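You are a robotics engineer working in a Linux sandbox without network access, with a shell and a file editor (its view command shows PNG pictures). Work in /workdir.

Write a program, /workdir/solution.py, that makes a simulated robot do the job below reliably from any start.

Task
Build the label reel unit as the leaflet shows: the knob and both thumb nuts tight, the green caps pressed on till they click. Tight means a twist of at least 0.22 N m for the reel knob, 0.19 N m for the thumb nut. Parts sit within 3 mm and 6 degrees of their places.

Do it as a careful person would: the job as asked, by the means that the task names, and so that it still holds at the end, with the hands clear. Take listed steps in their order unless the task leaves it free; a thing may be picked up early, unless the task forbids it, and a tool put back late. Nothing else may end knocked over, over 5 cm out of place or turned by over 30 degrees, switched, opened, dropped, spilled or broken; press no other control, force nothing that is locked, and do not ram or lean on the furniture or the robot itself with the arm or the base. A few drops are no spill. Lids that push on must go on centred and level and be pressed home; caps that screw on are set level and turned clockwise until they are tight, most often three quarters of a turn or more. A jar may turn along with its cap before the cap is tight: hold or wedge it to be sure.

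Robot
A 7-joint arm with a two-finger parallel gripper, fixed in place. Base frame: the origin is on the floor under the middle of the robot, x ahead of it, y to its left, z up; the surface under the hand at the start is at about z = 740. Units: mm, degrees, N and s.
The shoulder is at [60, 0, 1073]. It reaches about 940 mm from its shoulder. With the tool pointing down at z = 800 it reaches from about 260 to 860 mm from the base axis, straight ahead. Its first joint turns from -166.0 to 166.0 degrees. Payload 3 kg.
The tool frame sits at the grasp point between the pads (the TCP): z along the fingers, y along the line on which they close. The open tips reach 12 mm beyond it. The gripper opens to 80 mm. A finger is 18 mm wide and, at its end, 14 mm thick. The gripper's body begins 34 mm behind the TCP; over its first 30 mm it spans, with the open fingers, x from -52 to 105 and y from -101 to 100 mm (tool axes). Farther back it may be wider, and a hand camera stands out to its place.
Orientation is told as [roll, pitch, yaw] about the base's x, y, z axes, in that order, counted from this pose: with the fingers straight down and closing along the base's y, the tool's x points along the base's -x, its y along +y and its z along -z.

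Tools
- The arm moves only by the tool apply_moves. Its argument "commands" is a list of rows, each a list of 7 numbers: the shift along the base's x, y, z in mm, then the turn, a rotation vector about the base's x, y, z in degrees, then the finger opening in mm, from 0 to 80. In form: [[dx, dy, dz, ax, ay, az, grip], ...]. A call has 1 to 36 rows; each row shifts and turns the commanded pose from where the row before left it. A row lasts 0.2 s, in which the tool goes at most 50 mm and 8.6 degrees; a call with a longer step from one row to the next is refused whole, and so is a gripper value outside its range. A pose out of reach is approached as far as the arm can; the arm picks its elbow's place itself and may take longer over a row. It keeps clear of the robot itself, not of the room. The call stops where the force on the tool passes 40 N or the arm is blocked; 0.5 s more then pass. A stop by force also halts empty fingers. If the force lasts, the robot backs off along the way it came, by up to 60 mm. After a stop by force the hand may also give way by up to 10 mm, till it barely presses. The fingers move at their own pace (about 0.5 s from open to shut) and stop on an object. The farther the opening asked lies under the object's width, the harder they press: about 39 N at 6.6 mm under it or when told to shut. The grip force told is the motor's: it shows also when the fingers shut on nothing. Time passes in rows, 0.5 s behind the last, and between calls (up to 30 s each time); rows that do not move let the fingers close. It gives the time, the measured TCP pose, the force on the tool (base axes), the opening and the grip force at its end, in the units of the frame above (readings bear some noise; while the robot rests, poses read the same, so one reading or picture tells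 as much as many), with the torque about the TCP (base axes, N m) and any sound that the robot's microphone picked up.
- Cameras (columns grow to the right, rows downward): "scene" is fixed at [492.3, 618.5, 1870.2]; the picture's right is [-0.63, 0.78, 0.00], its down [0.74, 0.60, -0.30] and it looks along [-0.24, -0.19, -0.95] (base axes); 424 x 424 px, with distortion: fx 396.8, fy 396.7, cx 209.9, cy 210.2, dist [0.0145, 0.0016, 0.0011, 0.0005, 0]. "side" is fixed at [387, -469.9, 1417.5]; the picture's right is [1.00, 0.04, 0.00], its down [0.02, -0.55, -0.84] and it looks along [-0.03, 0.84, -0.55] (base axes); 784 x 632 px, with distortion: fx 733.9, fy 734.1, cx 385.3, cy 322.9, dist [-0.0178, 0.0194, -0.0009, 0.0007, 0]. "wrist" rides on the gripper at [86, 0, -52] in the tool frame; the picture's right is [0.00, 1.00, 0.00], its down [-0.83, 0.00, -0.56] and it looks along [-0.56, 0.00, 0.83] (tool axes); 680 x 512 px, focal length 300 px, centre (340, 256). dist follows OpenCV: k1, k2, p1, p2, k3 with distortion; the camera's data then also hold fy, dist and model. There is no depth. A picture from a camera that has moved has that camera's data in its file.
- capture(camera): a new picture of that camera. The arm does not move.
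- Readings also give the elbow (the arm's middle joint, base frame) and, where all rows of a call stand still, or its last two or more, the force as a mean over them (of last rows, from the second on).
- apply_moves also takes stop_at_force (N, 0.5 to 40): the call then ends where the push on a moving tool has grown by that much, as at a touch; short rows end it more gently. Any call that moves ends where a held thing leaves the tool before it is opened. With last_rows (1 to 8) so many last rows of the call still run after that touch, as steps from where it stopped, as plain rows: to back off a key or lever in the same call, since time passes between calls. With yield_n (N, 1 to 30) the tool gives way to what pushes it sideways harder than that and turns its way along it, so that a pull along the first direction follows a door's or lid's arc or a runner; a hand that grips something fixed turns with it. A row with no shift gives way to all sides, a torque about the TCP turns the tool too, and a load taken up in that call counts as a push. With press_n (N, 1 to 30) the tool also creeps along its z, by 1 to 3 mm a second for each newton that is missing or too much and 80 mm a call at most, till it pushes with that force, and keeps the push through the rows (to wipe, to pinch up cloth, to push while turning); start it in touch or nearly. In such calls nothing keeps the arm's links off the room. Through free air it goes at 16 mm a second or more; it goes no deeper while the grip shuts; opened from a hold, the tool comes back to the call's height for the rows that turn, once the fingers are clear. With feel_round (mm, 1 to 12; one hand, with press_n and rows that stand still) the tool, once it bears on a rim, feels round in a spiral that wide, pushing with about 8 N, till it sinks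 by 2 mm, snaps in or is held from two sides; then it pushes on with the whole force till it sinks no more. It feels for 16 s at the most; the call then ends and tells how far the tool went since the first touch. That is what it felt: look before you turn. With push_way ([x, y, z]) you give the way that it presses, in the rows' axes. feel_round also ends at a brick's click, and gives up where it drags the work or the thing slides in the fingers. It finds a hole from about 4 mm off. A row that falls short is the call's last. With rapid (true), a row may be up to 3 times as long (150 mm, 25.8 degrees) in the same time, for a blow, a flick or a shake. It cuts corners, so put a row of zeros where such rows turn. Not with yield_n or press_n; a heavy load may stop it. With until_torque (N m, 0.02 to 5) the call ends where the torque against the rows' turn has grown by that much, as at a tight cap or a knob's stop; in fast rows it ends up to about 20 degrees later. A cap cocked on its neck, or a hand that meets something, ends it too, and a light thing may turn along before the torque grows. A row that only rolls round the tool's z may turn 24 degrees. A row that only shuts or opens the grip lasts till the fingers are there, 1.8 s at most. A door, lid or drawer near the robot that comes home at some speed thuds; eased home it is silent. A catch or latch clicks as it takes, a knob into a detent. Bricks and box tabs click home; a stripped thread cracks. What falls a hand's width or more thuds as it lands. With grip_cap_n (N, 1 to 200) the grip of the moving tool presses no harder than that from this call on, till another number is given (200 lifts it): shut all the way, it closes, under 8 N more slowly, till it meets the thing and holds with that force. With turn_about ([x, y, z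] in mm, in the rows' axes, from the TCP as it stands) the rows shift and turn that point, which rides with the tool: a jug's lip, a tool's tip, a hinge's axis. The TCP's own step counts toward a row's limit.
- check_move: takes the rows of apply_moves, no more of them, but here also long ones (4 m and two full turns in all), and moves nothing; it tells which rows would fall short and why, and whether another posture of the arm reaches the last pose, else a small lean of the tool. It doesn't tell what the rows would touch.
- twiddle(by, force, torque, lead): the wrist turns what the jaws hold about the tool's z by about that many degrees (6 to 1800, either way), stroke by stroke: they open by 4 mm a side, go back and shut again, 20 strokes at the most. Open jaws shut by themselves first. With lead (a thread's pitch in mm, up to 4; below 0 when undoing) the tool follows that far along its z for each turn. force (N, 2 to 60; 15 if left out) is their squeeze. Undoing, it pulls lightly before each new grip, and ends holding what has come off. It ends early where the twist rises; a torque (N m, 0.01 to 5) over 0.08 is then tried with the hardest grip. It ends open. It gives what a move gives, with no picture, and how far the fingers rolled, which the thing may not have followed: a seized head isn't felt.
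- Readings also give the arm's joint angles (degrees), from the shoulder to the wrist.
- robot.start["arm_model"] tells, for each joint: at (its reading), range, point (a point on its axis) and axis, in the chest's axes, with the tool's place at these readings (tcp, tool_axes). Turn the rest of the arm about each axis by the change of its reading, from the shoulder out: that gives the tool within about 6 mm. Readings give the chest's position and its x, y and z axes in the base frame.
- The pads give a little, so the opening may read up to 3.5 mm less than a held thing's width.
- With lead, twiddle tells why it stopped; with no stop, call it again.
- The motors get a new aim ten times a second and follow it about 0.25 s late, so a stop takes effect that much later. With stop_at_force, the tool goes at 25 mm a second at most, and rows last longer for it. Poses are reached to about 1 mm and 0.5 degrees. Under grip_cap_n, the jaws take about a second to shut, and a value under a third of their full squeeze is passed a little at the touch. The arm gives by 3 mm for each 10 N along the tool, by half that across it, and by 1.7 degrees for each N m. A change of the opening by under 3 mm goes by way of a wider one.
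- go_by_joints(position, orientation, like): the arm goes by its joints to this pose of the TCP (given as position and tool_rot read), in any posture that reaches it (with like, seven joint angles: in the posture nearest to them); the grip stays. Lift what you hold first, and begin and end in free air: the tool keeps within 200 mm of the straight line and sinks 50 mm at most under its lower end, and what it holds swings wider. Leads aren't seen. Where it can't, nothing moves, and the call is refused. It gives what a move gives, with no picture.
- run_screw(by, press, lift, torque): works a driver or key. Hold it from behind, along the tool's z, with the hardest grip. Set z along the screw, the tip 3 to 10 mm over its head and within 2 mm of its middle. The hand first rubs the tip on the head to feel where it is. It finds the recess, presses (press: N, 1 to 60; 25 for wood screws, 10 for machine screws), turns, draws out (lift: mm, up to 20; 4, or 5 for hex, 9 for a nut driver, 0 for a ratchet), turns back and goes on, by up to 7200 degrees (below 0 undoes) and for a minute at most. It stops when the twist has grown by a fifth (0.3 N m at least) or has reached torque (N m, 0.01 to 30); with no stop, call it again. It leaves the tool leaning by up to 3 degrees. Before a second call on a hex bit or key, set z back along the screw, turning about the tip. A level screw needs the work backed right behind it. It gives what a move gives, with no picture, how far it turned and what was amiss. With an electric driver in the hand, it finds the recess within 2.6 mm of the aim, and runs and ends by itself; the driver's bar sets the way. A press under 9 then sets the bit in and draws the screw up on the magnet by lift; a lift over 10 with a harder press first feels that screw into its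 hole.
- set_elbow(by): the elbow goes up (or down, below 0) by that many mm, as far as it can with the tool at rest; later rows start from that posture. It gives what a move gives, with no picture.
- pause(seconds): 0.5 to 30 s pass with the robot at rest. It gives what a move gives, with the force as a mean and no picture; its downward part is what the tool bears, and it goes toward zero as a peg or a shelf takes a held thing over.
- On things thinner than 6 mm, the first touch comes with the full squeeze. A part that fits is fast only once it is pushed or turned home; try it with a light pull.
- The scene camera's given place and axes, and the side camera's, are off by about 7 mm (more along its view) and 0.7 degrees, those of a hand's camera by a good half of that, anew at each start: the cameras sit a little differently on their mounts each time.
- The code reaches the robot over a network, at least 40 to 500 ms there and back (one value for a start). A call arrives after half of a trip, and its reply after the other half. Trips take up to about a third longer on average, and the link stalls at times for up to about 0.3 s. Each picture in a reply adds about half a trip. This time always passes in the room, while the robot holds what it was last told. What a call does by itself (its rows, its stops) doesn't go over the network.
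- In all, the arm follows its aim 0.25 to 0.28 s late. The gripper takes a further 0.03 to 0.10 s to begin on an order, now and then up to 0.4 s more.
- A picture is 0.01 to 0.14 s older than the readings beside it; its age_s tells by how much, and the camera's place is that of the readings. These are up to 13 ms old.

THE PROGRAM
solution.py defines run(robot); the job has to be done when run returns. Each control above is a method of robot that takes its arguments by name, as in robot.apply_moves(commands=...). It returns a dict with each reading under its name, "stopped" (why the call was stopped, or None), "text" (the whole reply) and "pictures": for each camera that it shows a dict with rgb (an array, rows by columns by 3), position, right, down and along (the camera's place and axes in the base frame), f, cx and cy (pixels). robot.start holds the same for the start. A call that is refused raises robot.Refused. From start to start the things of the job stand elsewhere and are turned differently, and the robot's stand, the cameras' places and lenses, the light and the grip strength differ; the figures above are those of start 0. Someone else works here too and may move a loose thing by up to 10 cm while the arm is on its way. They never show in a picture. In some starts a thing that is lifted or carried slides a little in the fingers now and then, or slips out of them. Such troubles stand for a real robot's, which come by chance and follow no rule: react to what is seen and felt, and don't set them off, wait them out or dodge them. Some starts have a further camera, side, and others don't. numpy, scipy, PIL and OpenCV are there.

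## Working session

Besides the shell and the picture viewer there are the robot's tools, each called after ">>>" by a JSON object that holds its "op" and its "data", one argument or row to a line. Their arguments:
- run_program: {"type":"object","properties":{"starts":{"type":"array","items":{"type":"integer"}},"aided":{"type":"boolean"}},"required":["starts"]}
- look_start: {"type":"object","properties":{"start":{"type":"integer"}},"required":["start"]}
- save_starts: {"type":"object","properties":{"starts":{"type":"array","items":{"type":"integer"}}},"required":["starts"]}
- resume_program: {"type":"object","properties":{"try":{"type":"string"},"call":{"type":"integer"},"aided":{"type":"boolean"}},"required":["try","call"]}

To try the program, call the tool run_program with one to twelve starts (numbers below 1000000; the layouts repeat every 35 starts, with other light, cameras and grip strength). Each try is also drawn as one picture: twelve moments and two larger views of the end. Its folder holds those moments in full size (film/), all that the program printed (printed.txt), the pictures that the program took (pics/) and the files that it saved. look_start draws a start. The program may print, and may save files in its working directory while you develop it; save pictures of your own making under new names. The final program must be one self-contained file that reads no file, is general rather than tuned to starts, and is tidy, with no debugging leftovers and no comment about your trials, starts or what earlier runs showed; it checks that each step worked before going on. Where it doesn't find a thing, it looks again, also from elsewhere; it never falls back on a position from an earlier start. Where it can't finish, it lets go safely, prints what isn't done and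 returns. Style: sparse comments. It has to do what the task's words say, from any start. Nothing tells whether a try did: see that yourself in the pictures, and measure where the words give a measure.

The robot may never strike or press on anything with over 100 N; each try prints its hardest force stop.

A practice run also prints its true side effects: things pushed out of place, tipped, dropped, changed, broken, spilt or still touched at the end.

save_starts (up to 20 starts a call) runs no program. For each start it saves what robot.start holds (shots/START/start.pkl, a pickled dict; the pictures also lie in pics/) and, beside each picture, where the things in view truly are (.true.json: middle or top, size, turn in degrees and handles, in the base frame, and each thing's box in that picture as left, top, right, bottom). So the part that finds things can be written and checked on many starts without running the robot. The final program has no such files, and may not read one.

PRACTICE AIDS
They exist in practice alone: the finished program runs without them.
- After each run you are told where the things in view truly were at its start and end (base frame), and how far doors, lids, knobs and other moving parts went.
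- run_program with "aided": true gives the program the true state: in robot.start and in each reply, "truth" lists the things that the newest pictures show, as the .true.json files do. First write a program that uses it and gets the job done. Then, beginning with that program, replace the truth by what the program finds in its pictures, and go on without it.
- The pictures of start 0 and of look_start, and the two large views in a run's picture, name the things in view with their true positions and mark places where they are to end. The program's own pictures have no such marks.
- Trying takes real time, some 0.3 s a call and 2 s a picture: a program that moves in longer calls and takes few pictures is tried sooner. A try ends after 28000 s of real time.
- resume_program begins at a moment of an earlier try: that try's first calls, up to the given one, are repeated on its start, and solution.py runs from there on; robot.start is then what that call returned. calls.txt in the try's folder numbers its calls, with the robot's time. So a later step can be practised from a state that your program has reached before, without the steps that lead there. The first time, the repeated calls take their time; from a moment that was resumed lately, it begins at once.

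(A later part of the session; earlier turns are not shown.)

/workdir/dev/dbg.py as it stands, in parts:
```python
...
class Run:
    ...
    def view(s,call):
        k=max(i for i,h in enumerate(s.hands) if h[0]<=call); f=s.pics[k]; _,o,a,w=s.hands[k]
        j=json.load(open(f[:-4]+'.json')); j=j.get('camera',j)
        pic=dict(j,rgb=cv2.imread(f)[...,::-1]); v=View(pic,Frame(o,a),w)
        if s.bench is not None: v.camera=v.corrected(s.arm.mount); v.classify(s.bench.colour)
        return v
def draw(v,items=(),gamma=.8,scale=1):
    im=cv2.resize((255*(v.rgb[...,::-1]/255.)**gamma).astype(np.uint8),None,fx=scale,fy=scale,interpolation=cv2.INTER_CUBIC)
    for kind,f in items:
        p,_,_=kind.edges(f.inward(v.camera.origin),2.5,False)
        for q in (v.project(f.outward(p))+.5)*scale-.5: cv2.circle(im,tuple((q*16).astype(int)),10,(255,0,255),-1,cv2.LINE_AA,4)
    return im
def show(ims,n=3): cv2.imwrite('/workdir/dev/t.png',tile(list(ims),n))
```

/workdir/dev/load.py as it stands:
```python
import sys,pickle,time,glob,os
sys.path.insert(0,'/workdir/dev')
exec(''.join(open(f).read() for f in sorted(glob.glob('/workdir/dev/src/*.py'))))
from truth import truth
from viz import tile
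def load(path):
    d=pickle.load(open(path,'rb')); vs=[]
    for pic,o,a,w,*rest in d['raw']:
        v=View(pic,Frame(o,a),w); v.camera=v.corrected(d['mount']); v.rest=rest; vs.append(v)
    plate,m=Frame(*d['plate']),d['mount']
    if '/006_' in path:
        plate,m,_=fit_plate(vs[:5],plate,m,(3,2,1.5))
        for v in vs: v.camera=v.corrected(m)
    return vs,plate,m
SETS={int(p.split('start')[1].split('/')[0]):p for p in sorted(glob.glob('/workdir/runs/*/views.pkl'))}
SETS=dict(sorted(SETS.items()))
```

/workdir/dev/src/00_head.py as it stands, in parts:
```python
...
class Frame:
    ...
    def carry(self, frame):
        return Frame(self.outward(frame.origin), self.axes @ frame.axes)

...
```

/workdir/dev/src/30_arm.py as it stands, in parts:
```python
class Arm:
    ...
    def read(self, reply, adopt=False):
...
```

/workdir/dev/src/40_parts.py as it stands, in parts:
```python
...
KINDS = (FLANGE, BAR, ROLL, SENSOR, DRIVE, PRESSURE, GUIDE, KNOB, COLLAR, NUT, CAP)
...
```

View /workdir/dev/t.png

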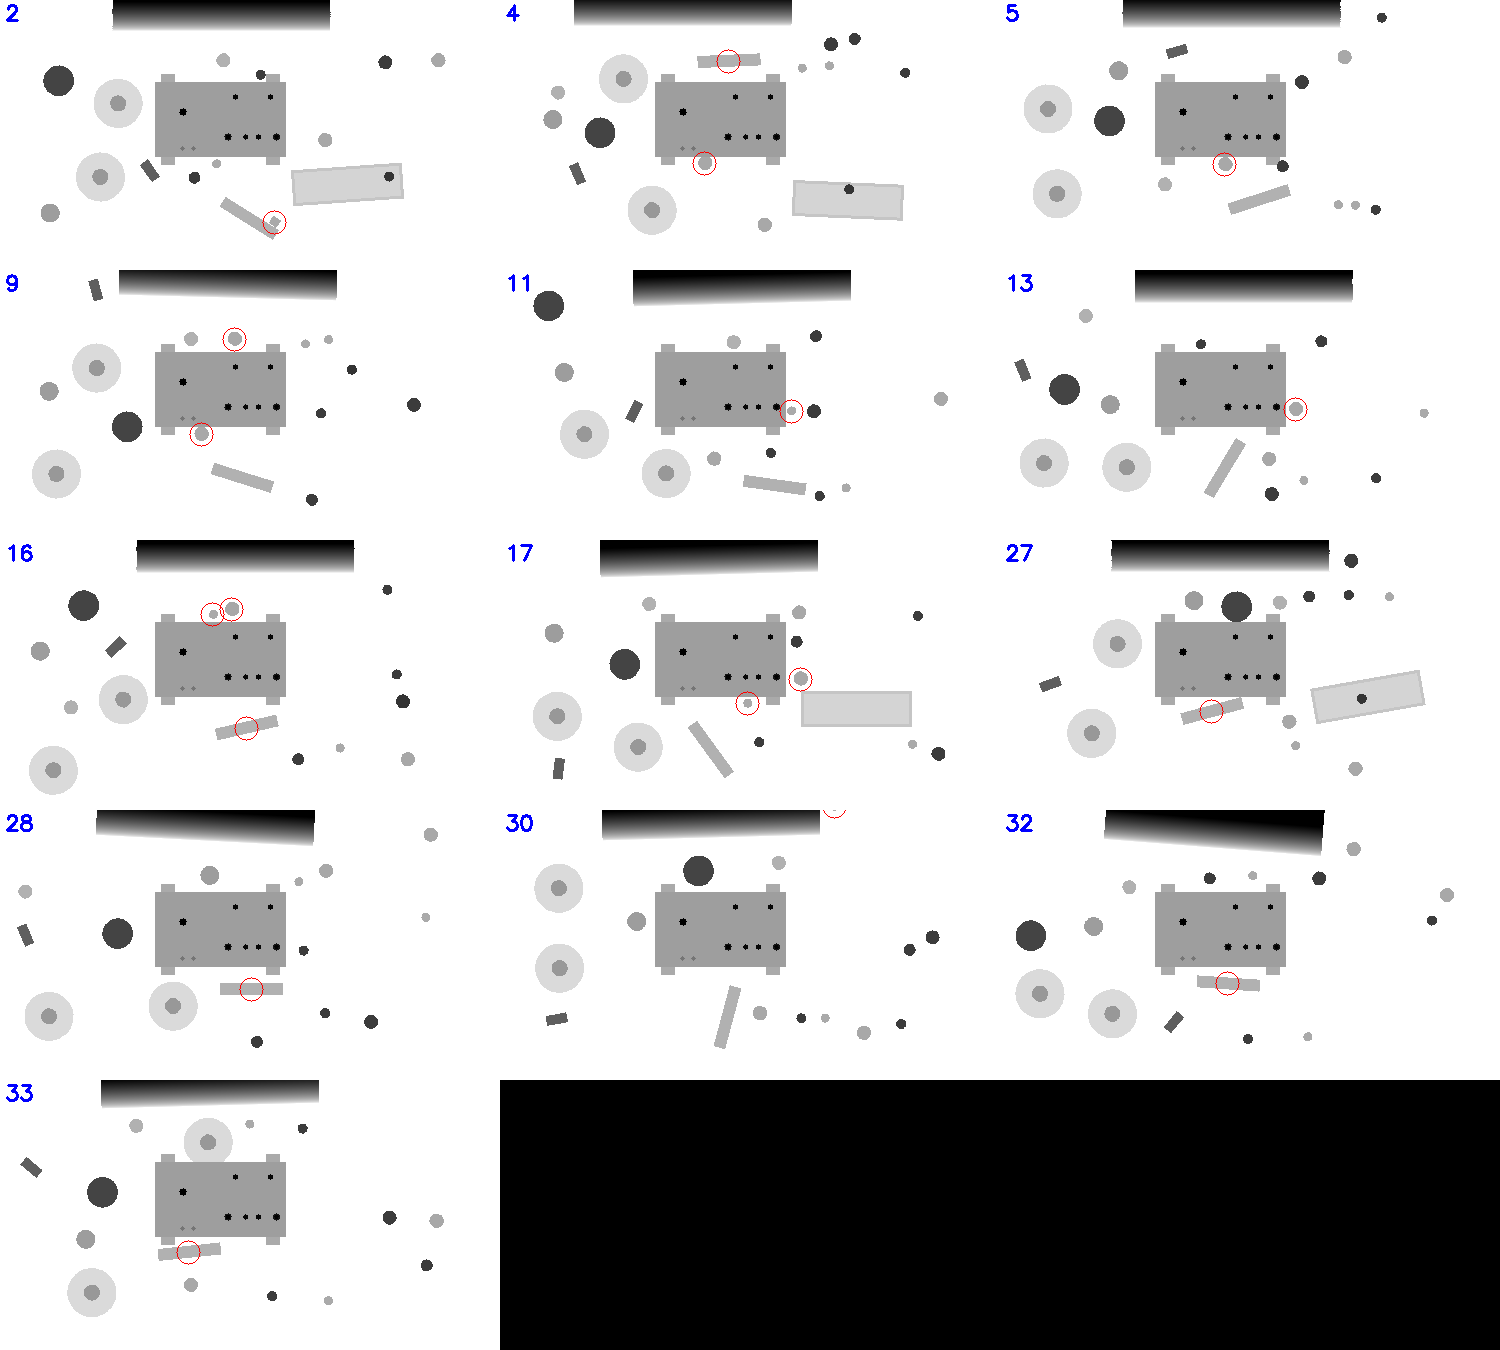

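```bash
cd /workdir; sed -n '/== reel flange/,/== label roll/p' runs/018_start0/log.txt | head -40 | cut -c1-170; echo; grep -h "SLIPPED\|gone?\|TROUBLE\|MISSED\|NOT THERE\|examined\|neighbour\|set down\|pressed" runs/016_start{0,1,6,7}/log.txt runs/017*/log.txt runs/018_start[06]/log.txt | cut -c1-170; grep -h " hold " runs/016_start{0,1,6,7}/log.txt | awk '{print}' | sed 's/^[0-9|]* *hold//' | sort -k4 | cut -c1-70 | paste - - | head -40
```

```text
271|928|123 == reel flange
274|939|129   plan 0.00 [-317.2 -149.6 -0.5] pitch 0.00 roll 0.22 46.03
277|946|129   gone? reel flange [-16.7 600.6 751.1] 0.02 1.00
277|946|130   find reel flange 0.83 0.83 [-79.8 603.9 751.1] 
280|952|132   plan 0.03 [-364.4 -191.6 -0.5] pitch 0.00 roll 1.96 46.03
283|959|132   near 0.90 1.00 [0.1 0.1 0.0] 0.00
287|968|132   grip 29.30 of 30.04 27.90 at [-0.3 0.1 -0.6] j [73, 47, 30, 107, -38, 37, 22]
289|973|133     [ in row 9: the held thing left the tool; the commanded pose is now the measured one   ]
289|973|133   SLIPPED [-355.6 -179.3 157.7] from [-364.4 -191.5 -9.0]
297|989|134   find reel flange 0.93 0.93 [-80.8 605.5 751.1] 
306|1015|145   identify [(0.93, 180), (0.92, 0), (0.91, 0), (0.9, 0), (0.28, 165), (0.27, 165)]
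306|1015|145   examined 0.93 [-80.5 605.7 734.4] axis [0.0 0.0 -10.0] TRUE err [-0.5 -0.3 -16.6] tilt 0 vs 180
309|1030|536   TROUBLE the hand cannot get at the reel flange
320|1088|546   identify [(0.96, 180), (0.91, 0), (0.9, 0), (0.89, 0), (0.88, 0), (0.77, 0)]
320|1088|546   examined 0.96 [-80.2 606.0 733.7] axis [0.0 0.0 -10.0] TRUE err [-0.2 0.0 -17.3] tilt 0 vs 180
320|1088|973   TROUBLE the hand cannot get at the reel flange
331|1146|984   identify [(0.91, 0), (0.89, 0), (0.88, 0), (0.79, 180), (0.4, 155), (0.39, 154)]
331|1146|984   examined 0.91 [-80.3 606.0 751.6] axis [-0.0 -0.0 10.0] TRUE err [-0.3 0.0 0.6] tilt 0 vs 0
331|1146|986   plan 0.03 [-366.2 -190.5 -0.1] pitch 0.00 roll 1.96 46.08
334|1164|987   near 0.87 1.00 [-0.1 0.1 0.0] 0.45
338|1173|987   grip 28.90 of 30.08 27.20 at [-0.4 1.8 0.3] j [73, 47, 31, 106, -38, 37, 22]
342|1181|988   hold [0.7 0.0 -0.1] 0.32 [-1.1 0.0 5.1] 0.45
343|1186|988   centred [0.1 -0.3 0.1]
344|1192|988   down [-75.3 15.3 66.3] want 66.00 False
348|1197|988   seat 14.00 seen 14.31 share 0.77 colour 0.91
348|1197|988 == label roll
371|1256|992 == reel flange
374|1262|993   gone? reel knob [67.4 465.8 750.6] 0.29 1.00
374|1262|993   find reel knob 0.00 0.00 [68.0 466.4 750.6] 
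374|1262|995   plan 2.19 [-169.6 -21.3 -0.5] pitch 0.00 roll 41.38 46.03
377|1270|995   near 0.86 0.74 [0.6 1.0 0.0] 0.00
381|1279|995   grip 28.90 of 30.03 27.70 at [-1.0 -0.7 1.0] j [45, 45, 32, 112, -41, 35, -16]
381|1279|995   slide out 22 [-0.7 0.7 0.0] 2.20
387|1292|996   hold [-0.3 -0.0 -0.3] 0.54 [0.0 0.0 -0.5] 0.72
388|1296|996   centred [-0.1 -0.5 -0.4]
389|1302|996   down [-75.0 15.1 77.6] want 78.00 False
393|1307|996   seat 78.00 seen 78.03 share 0.68 colour 0.55
393|1307|996 == reel knob
399|1320|998   find reel knob 0.92 0.92 [67.5 466.6 750.6] 
408|1346|1004   identify [(0.86, 0), (0.85, 0), (0.64, 147), (0.62, 150), (0.62, 147), (0.6, 151)]

105|275   gone? reel knob [67.4 466.1 750.6] 0.30 1.00
140|362   examined 0.87 [67.6 466.8 750.1] axis [-0.0 -0.0 10.0] TRUE err [-0.4 -0.2 0.1] tilt 0 vs 0
206|664   pressed [76.1 -35.7 70.0]
267|823   SLIPPED [447.8 -137.6 157.9] from [449.6 -138.4 12.0]
284|868   examined 0.96 [538.7 29.2 749.3] axis [1.2 -9.9 0.0] TRUE err [-0.3 0.2 0.3] tilt 90 vs 90
290|885   gone? guide roller [475.5 294.0 772.1] 0.33 1.00
295|898   set down [361.2 121.9 33.6] pitch 64.00 roll 95.07 lean 1.00
311|944   examined 0.90 [661.6 310.8 772.2] axis [-0.0 0.0 10.0] TRUE err [-0.4 -0.2 0.2] tilt 0 vs 0
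311|944   gone? guide roller [471.1 306.9 749.2] 0.12 0.76
346|1039   examined 0.94 [475.3 293.4 772.0] axis [0.0 0.0 10.0] TRUE err [0.3 -0.6 -0.0] tilt 0 vs 0
446|1280   SLIPPED [446.6 139.8 21.0] from [447.1 138.4 -11.5]
463|1322   examined 0.92 [728.0 268.6 748.8] axis [0.0 0.0 10.0] TRUE err [0.0 -0.4 0.8] tilt 0 vs 0
43|104   gone? spacer collar [382.7 356.3 746.8] 0.00 1.00
61|140   pressed [-75.5 14.2 89.5]
153|318   pressed [-74.7 13.9 107.1]
245|650   pressed [-64.8 -58.1 0.1]
309|781   pressed [29.7 43.8 70.2]
332|821   pressed [100.3 44.7 69.6]
435|1149   pressed [111.8 -35.6 88.2]
231|692   set down [-204.7 69.5 21.5] pitch 20.00 roll 25.93 lean 0.20
308|865   gone? shaft cap [847.4 -8.5 748.2] 0.00 1.00
319|888   set down [395.7 -180.0 -4.7] pitch -14.00 roll -34.83 lean 1.40
360|976   set down [395.4 -179.6 -1.5] pitch -20.00 roll 13.42 lean 0.10
131|275   set down [-254.8 44.4 -3.3] pitch -24.00 roll -25.63 lean 0.80
237|614   pressed [50.5 -35.3 63.4]
306|750   pressed [99.7 45.1 16.3]
308|759   pressed [99.1 44.9 15.7]
310|765   pressed [99.8 45.3 15.6]
312|784   pressed [99.8 45.9 14.6]
314|802   pressed [99.1 45.3 13.4]
315|808   TROUBLE the guide roller does not go on
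316|810   set down [20.0 -155.0 38.7] pitch 0.00 roll -14.12 lean 0.10
331|840   examined 0.90 [411.7 201.4 771.4] axis [0.0 0.0 10.0] TRUE err [-0.3 -0.6 -0.6] tilt 0 vs 0
346|872   pressed [99.8 45.5 59.1]
348|886   pressed [99.8 44.3 1.8]
56|159|100   pressed [64.0 -34.9 95.7]
58|168|100   pressed [59.3 -34.7 67.3]
63|147|93   gone? thumb nut [361.5 243.7 748.6] 0.00 1.00
76|195|156   pressed [15.0 -35.0 88.0]
56|163|101   pressed [63.5 -34.7 67.9]
277|946|129   gone? reel flange [-16.7 600.6 751.1] 0.02 1.00
289|973|133   SLIPPED [-355.6 -179.3 157.7] from [-364.4 -191.5 -9.0]
306|1015|145   examined 0.93 [-80.5 605.7 734.4] axis [0.0 0.0 -10.0] TRUE err [-0.5 -0.3 -16.6] tilt 0 vs 180
309|1030|536   TROUBLE the hand cannot get at the reel flange
320|1088|546   examined 0.96 [-80.2 606.0 733.7] axis [0.0 0.0 -10.0] TRUE err [-0.2 0.0 -17.3] tilt 0 vs 180
320|1088|973   TROUBLE the hand cannot get at the reel flange
331|1146|984   examined 0.91 [-80.3 606.0 751.6] axis [-0.0 -0.0 10.0] TRUE err [-0.3 0.0 0.6] tilt 0 vs 0
374|1262|993   gone? reel knob [67.4 465.8 750.6] 0.29 1.00
408|1346|1004   examined 0.86 [67.5 466.8 750.4] axis [-0.0 -0.0 10.0] TRUE err [-0.5 -0.2 0.4] tilt 0 vs 0
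 [0.5 0.0 -0.3] 0.40 [0.5 -0.0 -0.3] 0.40	 [-0.7 0.0 -0.3] 0.43 [4.3 0.0 -8.0] 0.56
 [-0.0 0.0 -0.4] 0.48 [6.1 0.0 -10.1] 0.55	 [-1.1 0.0 0.1] 0.54 [-1.1 0.0 0.1] 0.54
 [-1.2 -0.0 4.4] 0.54 [-1.6 -0.0 7.1] 0.70	 [-0.5 -0.0 0.1] 0.55 [-0.5 0.0 0.1] 0.54
 [-0.4 0.0 0.4] 0.60 [-0.4 0.0 0.4] 0.60	 [-0.0 0.0 -1.4] 0.61 [-0.4 -0.0 -1.5] 0.95
 [-1.7 -0.0 0.8] 0.63 [-2.4 -0.0 1.1] 0.63	 [1.7 0.0 -1.1] 0.63 [1.4 0.0 -2.8] 0.57
 [-0.1 0.0 -0.7] 0.65 [0.0 0.0 -0.9] 0.70	 [-0.1 0.0 0.3] 0.68 [-0.1 0.0 0.3] 0.68
 [-2.1 -0.0 0.7] 0.68 [-2.5 -0.0 0.9] 0.72	 [0.8 -0.0 -0.1] 0.70 [0.9 0.0 -0.1] 0.71
 [0.1 -0.0 0.1] 0.71 [-0.3 -0.0 0.1] 0.71	 [-0.5 0.0 0.1] 0.71 [-0.4 -0.0 0.1] 0.67
 [-0.6 0.0 0.3] 0.71 [-1.2 -0.0 2.4] 0.70	 [0.5 0.0 -0.1] 0.71 [0.6 0.0 -0.2] 0.73
 [0.5 0.0 -0.2] 0.72 [0.0 0.0 -0.2] 0.60	 [0.0 0.0 -0.0] 0.74 [-0.3 0.0 0.0] 0.72
 [-0.3 0.0 0.2] 0.74 [-0.3 0.0 0.2] 0.74	 [-2.8 0.0 1.2] 0.74 [-3.0 0.0 1.3] 0.74
 [0.0 0.0 0.4] 0.74 [0.0 0.0 0.5] 0.76	 [-0.2 -0.0 -0.2] 0.75 [-0.2 -0.0 -0.2] 0.78
 [-4.4 -0.0 1.5] 0.75 [-5.1 -0.0 1.8] 0.77	 [-3.2 -0.0 1.5] 0.76 [-3.4 0.0 1.6] 0.74
 [0.2 0.0 0.3] 0.77 [0.1 0.0 0.3] 0.80	 [0.3 0.0 0.1] 0.77 [0.4 0.0 0.1] 0.77
 [0.2 -0.0 0.0] 0.78 [5.7 0.0 -4.9] 0.82	 [-0.0 0.0 0.2] 0.79 [-0.0 0.0 0.2] 0.80
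 [-0.1 0.0 0.5] 0.80 [-1.2 0.0 2.6] 0.68	 [-0.1 0.0 0.1] 0.81 [-0.1 0.0 0.1] 0.81
 [0.2 0.0 -0.1] 0.81 [0.2 -0.0 -0.1] 0.81	 [-0.2 -0.0 -0.1] 0.83 [-0.2 -0.0 -0.1] 0.83
 [-0.3 -0.0 0.1] 0.83 [-0.4 -0.0 0.1] 0.83	 [-0.0 -0.0 0.0] 0.85 [-0.0 -0.0 0.0] 0.85
 [-0.7 0.0 -0.0] 0.87 [-0.7 -0.0 -0.0] 0.87	 [1.2 0.0 -0.9] 0.87 [-2.4 0.0 3.0] 0.88
 [0.0 -0.0 0.0] 0.89 [-0.2 -0.0 0.0] 0.84	 [-0.5 -0.0 -0.1] 0.89 [-0.5 0.0 -0.1] 0.89
 [-0.5 -0.0 -0.1] 0.90 [-0.5 -0.0 -0.1] 0.88	 [0.3 -0.0 -0.1] 0.90 [0.3 0.0 -0.2] 0.90
 [-1.4 -0.0 0.5] 0.91 [-0.4 -0.0 -0.8] 0.93	 [-0.3 -0.0 -0.3] 0.92 [-0.4 -0.0 -0.2] 0.92
 [-0.4 0.0 -0.3] 0.92 [-0.4 -0.0 -0.3] 0.92	 [-0.5 0.0 0.3] 0.92 [-0.6 0.0 0.4] 0.92
 [-0.5 -0.0 0.2] 0.93 [-0.5 -0.0 0.2] 0.93	 [-0.2 -0.0 -0.1] 0.94 [-0.2 -0.0 -0.1] 0.94
 [-0.1 -0.0 0.3] 0.94 [-0.3 -0.0 0.4] 0.92	 [-0.9 0.0 0.0] 0.94 [-1.1 0.0 0.1] 0.94
 [0.0 -0.0 -0.2] 0.95 [-0.3 -0.0 -0.1] 1.00	 [-0.3 0.0 -0.0] 0.95 [-0.4 -0.0 -0.0] 0.89
 [-1.2 -0.0 0.3] 0.95 [-1.4 0.0 0.4] 0.95	 [-0.4 -0.0 0.1] 0.96 [-0.7 0.0 0.4] 0.78
 [-0.4 0.0 0.7] 0.97 [-0.4 0.0 0.7] 0.97	 [-0.9 0.0 0.5] 0.97 [-1.1 -0.0 0.6] 0.97
 [-0.6 -0.0 0.4] 0.97 [6.0 0.0 -3.3] 0.82	 [-0.2 0.0 0.3] 0.98 [-0.5 -0.0 0.3] 0.94
 [-0.9 0.0 0.6] 0.98 [-0.9 0.0 0.7] 0.98	 [-0.3 -0.0 -0.1] 1.00 [-0.4 -0.0 0.0] 1.00
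 [-0.5 -0.0 -0.1] 1.00 [-0.6 -0.0 0.0] 1.00	 [-0.6 0.0 0.2] 1.00 [-0.8 -0.0 0.3] 1.00
 [-1.0 -0.0 0.5] 1.00 [-1.3 -0.0 0.7] 1.00	 [-1.2 0.0 0.5] 1.00 [-1.5 0.0 0.7] 1.00
 [0.8 -0.0 -0.4] 1.00 [-2.4 -0.0 3.7] 0.80	 [0.2 0.0 -0.2] 1.00 [0.3 0.0 -0.2] 1.00
 [0.6 0.0 -0.4] 1.00 [0.4 0.0 -0.4] 1.00	 [0.7 -0.0 -0.5] 1.00 [1.1 -0.0 -0.7] 1.00
```

```bash
cd /workdir; for s in 0 1 6 7; do echo "# $s"; awk '/==/{name=$3" "$4} / plan /{pl=$(NF-3)} / hold /{h=$0; sub(/^.* hold/,"",h); printf "\n%-16s p%s %s", name, pl, h} / down /&&!/set/{printf " d%s%s",$5,($NF=="True"?"T":"")} /pressed/{printf " P%s %s %s",$3,$4,$5}' runs/016_start$s/log.txt; done | cut -c1-200
```

```text
# 0

spacer collar    p0.00  [-0.3 -0.0 -0.3] 0.92 [-0.4 -0.0 -0.2] 0.92 d71.0]
reel flange      p0.00  [0.8 -0.0 -0.1] 0.70 [0.9 0.0 -0.1] 0.71 d64.1]
label roll       p0.00  [-0.2 -0.0 -0.1] 0.94 [-0.2 -0.0 -0.1] 0.94 d25.2]
reel flange      p0.00  [0.5 0.0 -0.1] 0.71 [0.6 0.0 -0.2] 0.73 d78.2]T
reel knob        p0.00  [-2.1 -0.0 0.7] 0.68 [-2.5 -0.0 0.9] 0.72 d106.6]T
pressure roller  p0.00  [-0.0 0.0 -0.4] 0.48 [6.1 0.0 -10.1] 0.55 d75.2]T P[76.1 -35.7 70.0] d1.8]T
drive roller     p0.00  [0.3 -0.0 -0.1] 0.90 [0.3 0.0 -0.2] 0.90 d2.2]T
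label sensor     p-15.00  [-0.5 0.0 0.1] 0.71 [-0.4 -0.0 0.1] 0.67 d0.0]T
guide roller     p-25.00  [-4.4 -0.0 1.5] 0.75 [-5.1 -0.0 1.8] 0.77
guide roller     p0.00  [-0.1 0.0 -0.7] 0.65 [0.0 0.0 -0.9] 0.70 d1.7]T
guide roller     p0.00  [-1.4 -0.0 0.5] 0.91 [-0.4 -0.0 -0.8] 0.93 d1.3]T
shaft cap        p0.00  [0.0 -0.0 -0.2] 0.95 [-0.3 -0.0 -0.1] 1.00 d67.6]
shaft cap        p0.00  [0.0 -0.0 0.0] 0.89 [-0.2 -0.0 0.0] 0.84 d67.9]
bearing bar      p30.00  [-0.6 0.0 0.3] 0.71 [-1.2 -0.0 2.4] 0.70 d68.1]
thumb nut        p0.00  [-0.9 0.0 0.5] 0.97 [-1.1 -0.0 0.6] 0.97 d88.2]T
thumb nut        p0.00  [-0.9 0.0 0.0] 0.94 [-1.1 0.0 0.1] 0.94 d87.5]T# 1

spacer collar    p0.00  [-0.5 0.0 0.3] 0.92 [-0.6 0.0 0.4] 0.92 d96.4]T P[-75.5 14.2 89.5] d71.8]
reel flange      p0.00  [0.2 0.0 0.3] 0.77 [0.1 0.0 0.3] 0.80 d67.4]
label roll       p0.00  [-0.3 0.0 0.2] 0.74 [-0.3 0.0 0.2] 0.74 d26.3]
reel flange      p0.00  [-0.1 0.0 0.1] 0.81 [-0.1 0.0 0.1] 0.81 d77.9]
reel knob        p0.00  [-3.2 -0.0 1.5] 0.76 [-3.4 0.0 1.6] 0.74 d112.1]T P[-74.7 13.9 107.1]
pressure roller  p0.00  [-0.2 -0.0 -0.1] 0.83 [-0.2 -0.0 -0.1] 0.83 d1.8]
drive roller     p-15.00  [-0.4 0.0 0.4] 0.60 [-0.4 0.0 0.4] 0.60 d2.0]
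label sensor     p-15.00  [-0.4 0.0 0.7] 0.97 [-0.4 0.0 0.7] 0.97 d15.6]T P[-64.8 -58.1 0.1]
guide roller     p0.00  [-0.4 0.0 -0.3] 0.92 [-0.4 -0.0 -0.3] 0.92 d1.6]
guide roller     p-20.00  [-0.1 0.0 0.5] 0.80 [-1.2 0.0 2.6] 0.68 d2.0]T
shaft cap        p0.00  [-0.3 -0.0 -0.1] 1.00 [-0.4 -0.0 0.0] 1.00 d75.1]T P[29.7 43.8 70.2] d67.4]
shaft cap        p0.00  [0.2 -0.0 0.0] 0.78 [5.7 0.0 -4.9] 0.82 d74.5]T P[100.3 44.7 69.6]
bearing bar      p0.00  [0.0 0.0 0.4] 0.74 [0.0 0.0 0.5] 0.76 d67.7]
thumb nut        p0.00  [-1.0 -0.0 0.5] 1.00 [-1.3 -0.0 0.7] 1.00 d88.0]T
thumb nut        p0.00  [-1.2 0.0 0.5] 1.00 [-1.5 0.0 0.7] 1.00 d94.1]T P[111.8 -35.6 88.2]# 6

spacer collar    p10.00  [-0.3 -0.0 0.1] 0.83 [-0.4 -0.0 0.1] 0.83 d71.1]
reel flange      p0.00  [0.3 0.0 0.1] 0.77 [0.4 0.0 0.1] 0.77 d62.4]
label roll       p0.00  [-0.0 -0.0 0.0] 0.85 [-0.0 -0.0 0.0] 0.85 d24.2]
reel flange      p0.00  [0.1 -0.0 0.1] 0.71 [-0.3 -0.0 0.1] 0.71 d78.0]
reel knob        p0.00  [-1.7 -0.0 0.8] 0.63 [-2.4 -0.0 1.1] 0.63 d107.7]T
pressure roller  p0.00  [-0.2 -0.0 -0.2] 0.75 [-0.2 -0.0 -0.2] 0.78 d2.0]T
drive roller     p0.00  [-1.1 0.0 0.1] 0.54 [-1.1 0.0 0.1] 0.54 d1.9]T
label sensor     p20.00  [-0.9 0.0 0.6] 0.98 [-0.9 0.0 0.7] 0.98
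label sensor     p-15.00  [-0.1 -0.0 0.3] 0.94 [-0.3 -0.0 0.4] 0.92 d-0.0]T
guide roller     p0.00  [-0.5 -0.0 -0.1] 0.89 [-0.5 0.0 -0.1] 0.89 d1.9]T
guide roller     p0.00  [-0.5 -0.0 0.2] 0.93 [-0.5 -0.0 0.2] 0.93 d2.2]T
shaft cap        p-15.00  [0.8 -0.0 -0.4] 1.00 [-2.4 -0.0 3.7] 0.80
shaft cap        p0.00  [0.7 -0.0 -0.5] 1.00 [1.1 -0.0 -0.7] 1.00 d67.5]
shaft cap        p-20.00  [1.2 0.0 -0.9] 0.87 [-2.4 0.0 3.0] 0.88
shaft cap        p0.00  [-0.3 0.0 -0.0] 0.95 [-0.4 -0.0 -0.0] 0.89 d67.2]
bearing bar      p0.00  [-0.1 0.0 0.3] 0.68 [-0.1 0.0 0.3] 0.68 d68.1]
thumb nut        p0.00  [-0.5 -0.0 -0.1] 1.00 [-0.6 -0.0 0.0] 1.00 d88.0]T
thumb nut        p0.00  [-1.2 -0.0 0.3] 0.95 [-1.4 0.0 0.4] 0.95 d88.2]T# 7

spacer collar    p10.00  [0.2 0.0 -0.1] 0.81 [0.2 -0.0 -0.1] 0.81 d69.1]
reel flange      p0.00  [0.5 0.0 -0.2] 0.72 [0.0 0.0 -0.2] 0.60 d64.7]
label roll       p0.00  [-0.5 -0.0 -0.1] 0.90 [-0.5 -0.0 -0.1] 0.88 d24.6]
reel flange      p0.00  [0.0 0.0 -0.0] 0.74 [-0.3 0.0 0.0] 0.72 d77.9]T
reel knob        p-25.00  [-0.4 -0.0 0.1] 0.96 [-0.7 0.0 0.4] 0.78
reel knob        p0.00  [-2.8 0.0 1.2] 0.74 [-3.0 0.0 1.3] 0.74 d107.2]T
pressure roller  p0.00  [-0.5 -0.0 0.1] 0.55 [-0.5 0.0 0.1] 0.54 d1.8]T
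drive roller     p0.00  [0.5 0.0 -0.3] 0.40 [0.5 -0.0 -0.3] 0.40 d74.4]T P[50.5 -35.3 63.4] d1.7]
label sensor     p-15.00  [-0.2 0.0 0.3] 0.98 [-0.5 -0.0 0.3] 0.94 d0.0]T
guide roller     p0.00  [-0.7 0.0 -0.0] 0.87 [-0.7 -0.0 -0.0] 0.87 d1.9]T
guide roller     p0.00  [1.7 0.0 -1.1] 0.63 [1.4 0.0 -2.8] 0.57 d16.3]T P[99.7 45.1 16.3] d16.2]T P[99.1 44.9 15.7] d15.6]T P[99.8 45.3 15.6] d15.4]T P[99.8 45.9 14.6] d14.6]T P[99.1 45.3 13.4]
guide roller     p0.00  [-1.2 -0.0 4.4] 0.54 [-1.6 -0.0 7.1] 0.70
guide roller     p0.00  [-0.7 0.0 -0.3] 0.43 [4.3 0.0 -8.0] 0.56 d74.4]T P[99.8 45.5 59.1] d20.3]T P[99.8 44.3 1.8]
shaft cap        p0.00  [0.6 0.0 -0.4] 1.00 [0.4 0.0 -0.4] 1.00 d67.3]
shaft cap        p0.00  [-0.0 0.0 -1.4] 0.61 [-0.4 -0.0 -1.5] 0.95
shaft cap        p0.00  [0.2 0.0 -0.2] 1.00 [0.3 0.0 -0.2] 1.00 d67.8]
bearing bar      p0.00  [-0.0 0.0 0.2] 0.79 [-0.0 0.0 0.2] 0.80 d68.1]T
thumb nut        p0.00  [-0.6 -0.0 0.4] 0.97 [6.0 0.0 -3.3] 0.82 d88.2]T
thumb nut        p0.00  [-0.6 0.0 0.2] 1.00 [-0.8 -0.0 0.3] 1.00 d88.1]T
```

```bash
cd /workdir; awk '/== guide roller/{n++} n==2' runs/016_start7/log.txt | head -34 | cut -c1-150; cat > dev/t_hold.py <<'E'
exec(open('/workdir/dev/dbg.py').read())
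r=Run(sys.argv[1]); KN={k.name:k for k in KINDS}; H=pickle.load(open(r.dir+'/holds.pkl','rb')); ims=[]
for c,n,o,a in H:
    if int(sys.argv[2])<=c<=int(sys.argv[3]):
        v=r.view(c); ims.append(draw(v,[(KN[n],v.hand.carry(Frame(o,a)))],scale=2)[200:1024,380:980]); print(c,n,o)
show(ims,4)
E
python3 dev/t_hold.py 016_start7 275 350
```

```text
288|712 == guide roller
291|716   plan 0.01 [68.0 -149.5 38.0] pitch 0.00 roll -0.72 34.05
294|722   near 0.97 1.00 [-0.2 0.0 0.0] 0.00
298|728   grip 17.10 of 18.05 30.70 at [-0.3 0.9 0.7] j [24, 11, -1, 158, 1, 11, 0]
302|734   hold [1.7 0.0 -1.1] 0.63 [1.4 0.0 -2.8] 0.57
303|737   centred [1.2 -0.5 0.4]
304|740   centred [-0.2 0.4 -0.4]
305|748   down [99.6 45.1 16.3] want 2.50 True
306|750   pressed [99.7 45.1 16.3]
307|751   down [99.8 45.0 16.2] want 2.50 True
308|759     [ in row 8: it sank and bears again, or is held from two sides; the commanded pose i   ]
308|759   pressed [99.1 44.9 15.7]
309|760   down [99.1 45.2 15.6] want 2.50 True
310|765     [ in row 8: it sank and bears again, or is held from two sides; the commanded pose i   ]
310|765   pressed [99.8 45.3 15.6]
311|766   down [99.7 45.9 15.4] want 2.50 True
312|784   pressed [99.8 45.9 14.6]
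313|785   down [100.0 46.1 14.6] want 2.50 True
314|802   pressed [99.1 45.3 13.4]
315|808   TROUBLE the guide roller does not go on
316|810   set down [20.0 -155.0 38.7] pitch 0.00 roll -14.12 lean 0.10
319|816   hold [-1.2 -0.0 4.4] 0.54 [-1.6 -0.0 7.1] 0.70
320|819   landed [0.1 0.3 12.8] True [26, 10, 3, 155, -1, 15, 14]
331|840   identify [(0.9, 0), (0.75, 0), (0.56, 13)]
331|840   examined 0.90 [411.7 201.4 771.4] axis [0.0 0.0 10.0] TRUE err [-0.3 -0.6 -0.6] tilt 0 vs 0
331|840   plan 0.00 [18.6 -152.4 37.5] pitch 0.00 roll 0.20 34.03
334|849   near 0.99 1.00 [-0.2 0.2 0.0] -0.49
338|856   grip 17.60 of 18.03 31.00 at [1.2 -1.4 0.6] j [36, 13, -5, 154, 5, 14, -4]
342|862   hold [-0.7 0.0 -0.3] 0.43 [4.3 0.0 -8.0] 0.56
343|866   centred [1.1 1.8 -1.0]
344|869   centred [-0.7 0.1 0.1]
345|871   down [99.7 46.1 74.4] want 2.50 True
346|872   pressed [99.8 45.5 59.1]
347|878   down [100.0 44.9 20.3] want 2.50 True
280 guide roller [ 1.73  0.   58.48]
302 guide roller [-0.03  0.   58.68]
319 guide roller [-0.03  0.   58.68]
342 guide roller [-0.39  0.   58.58]
```

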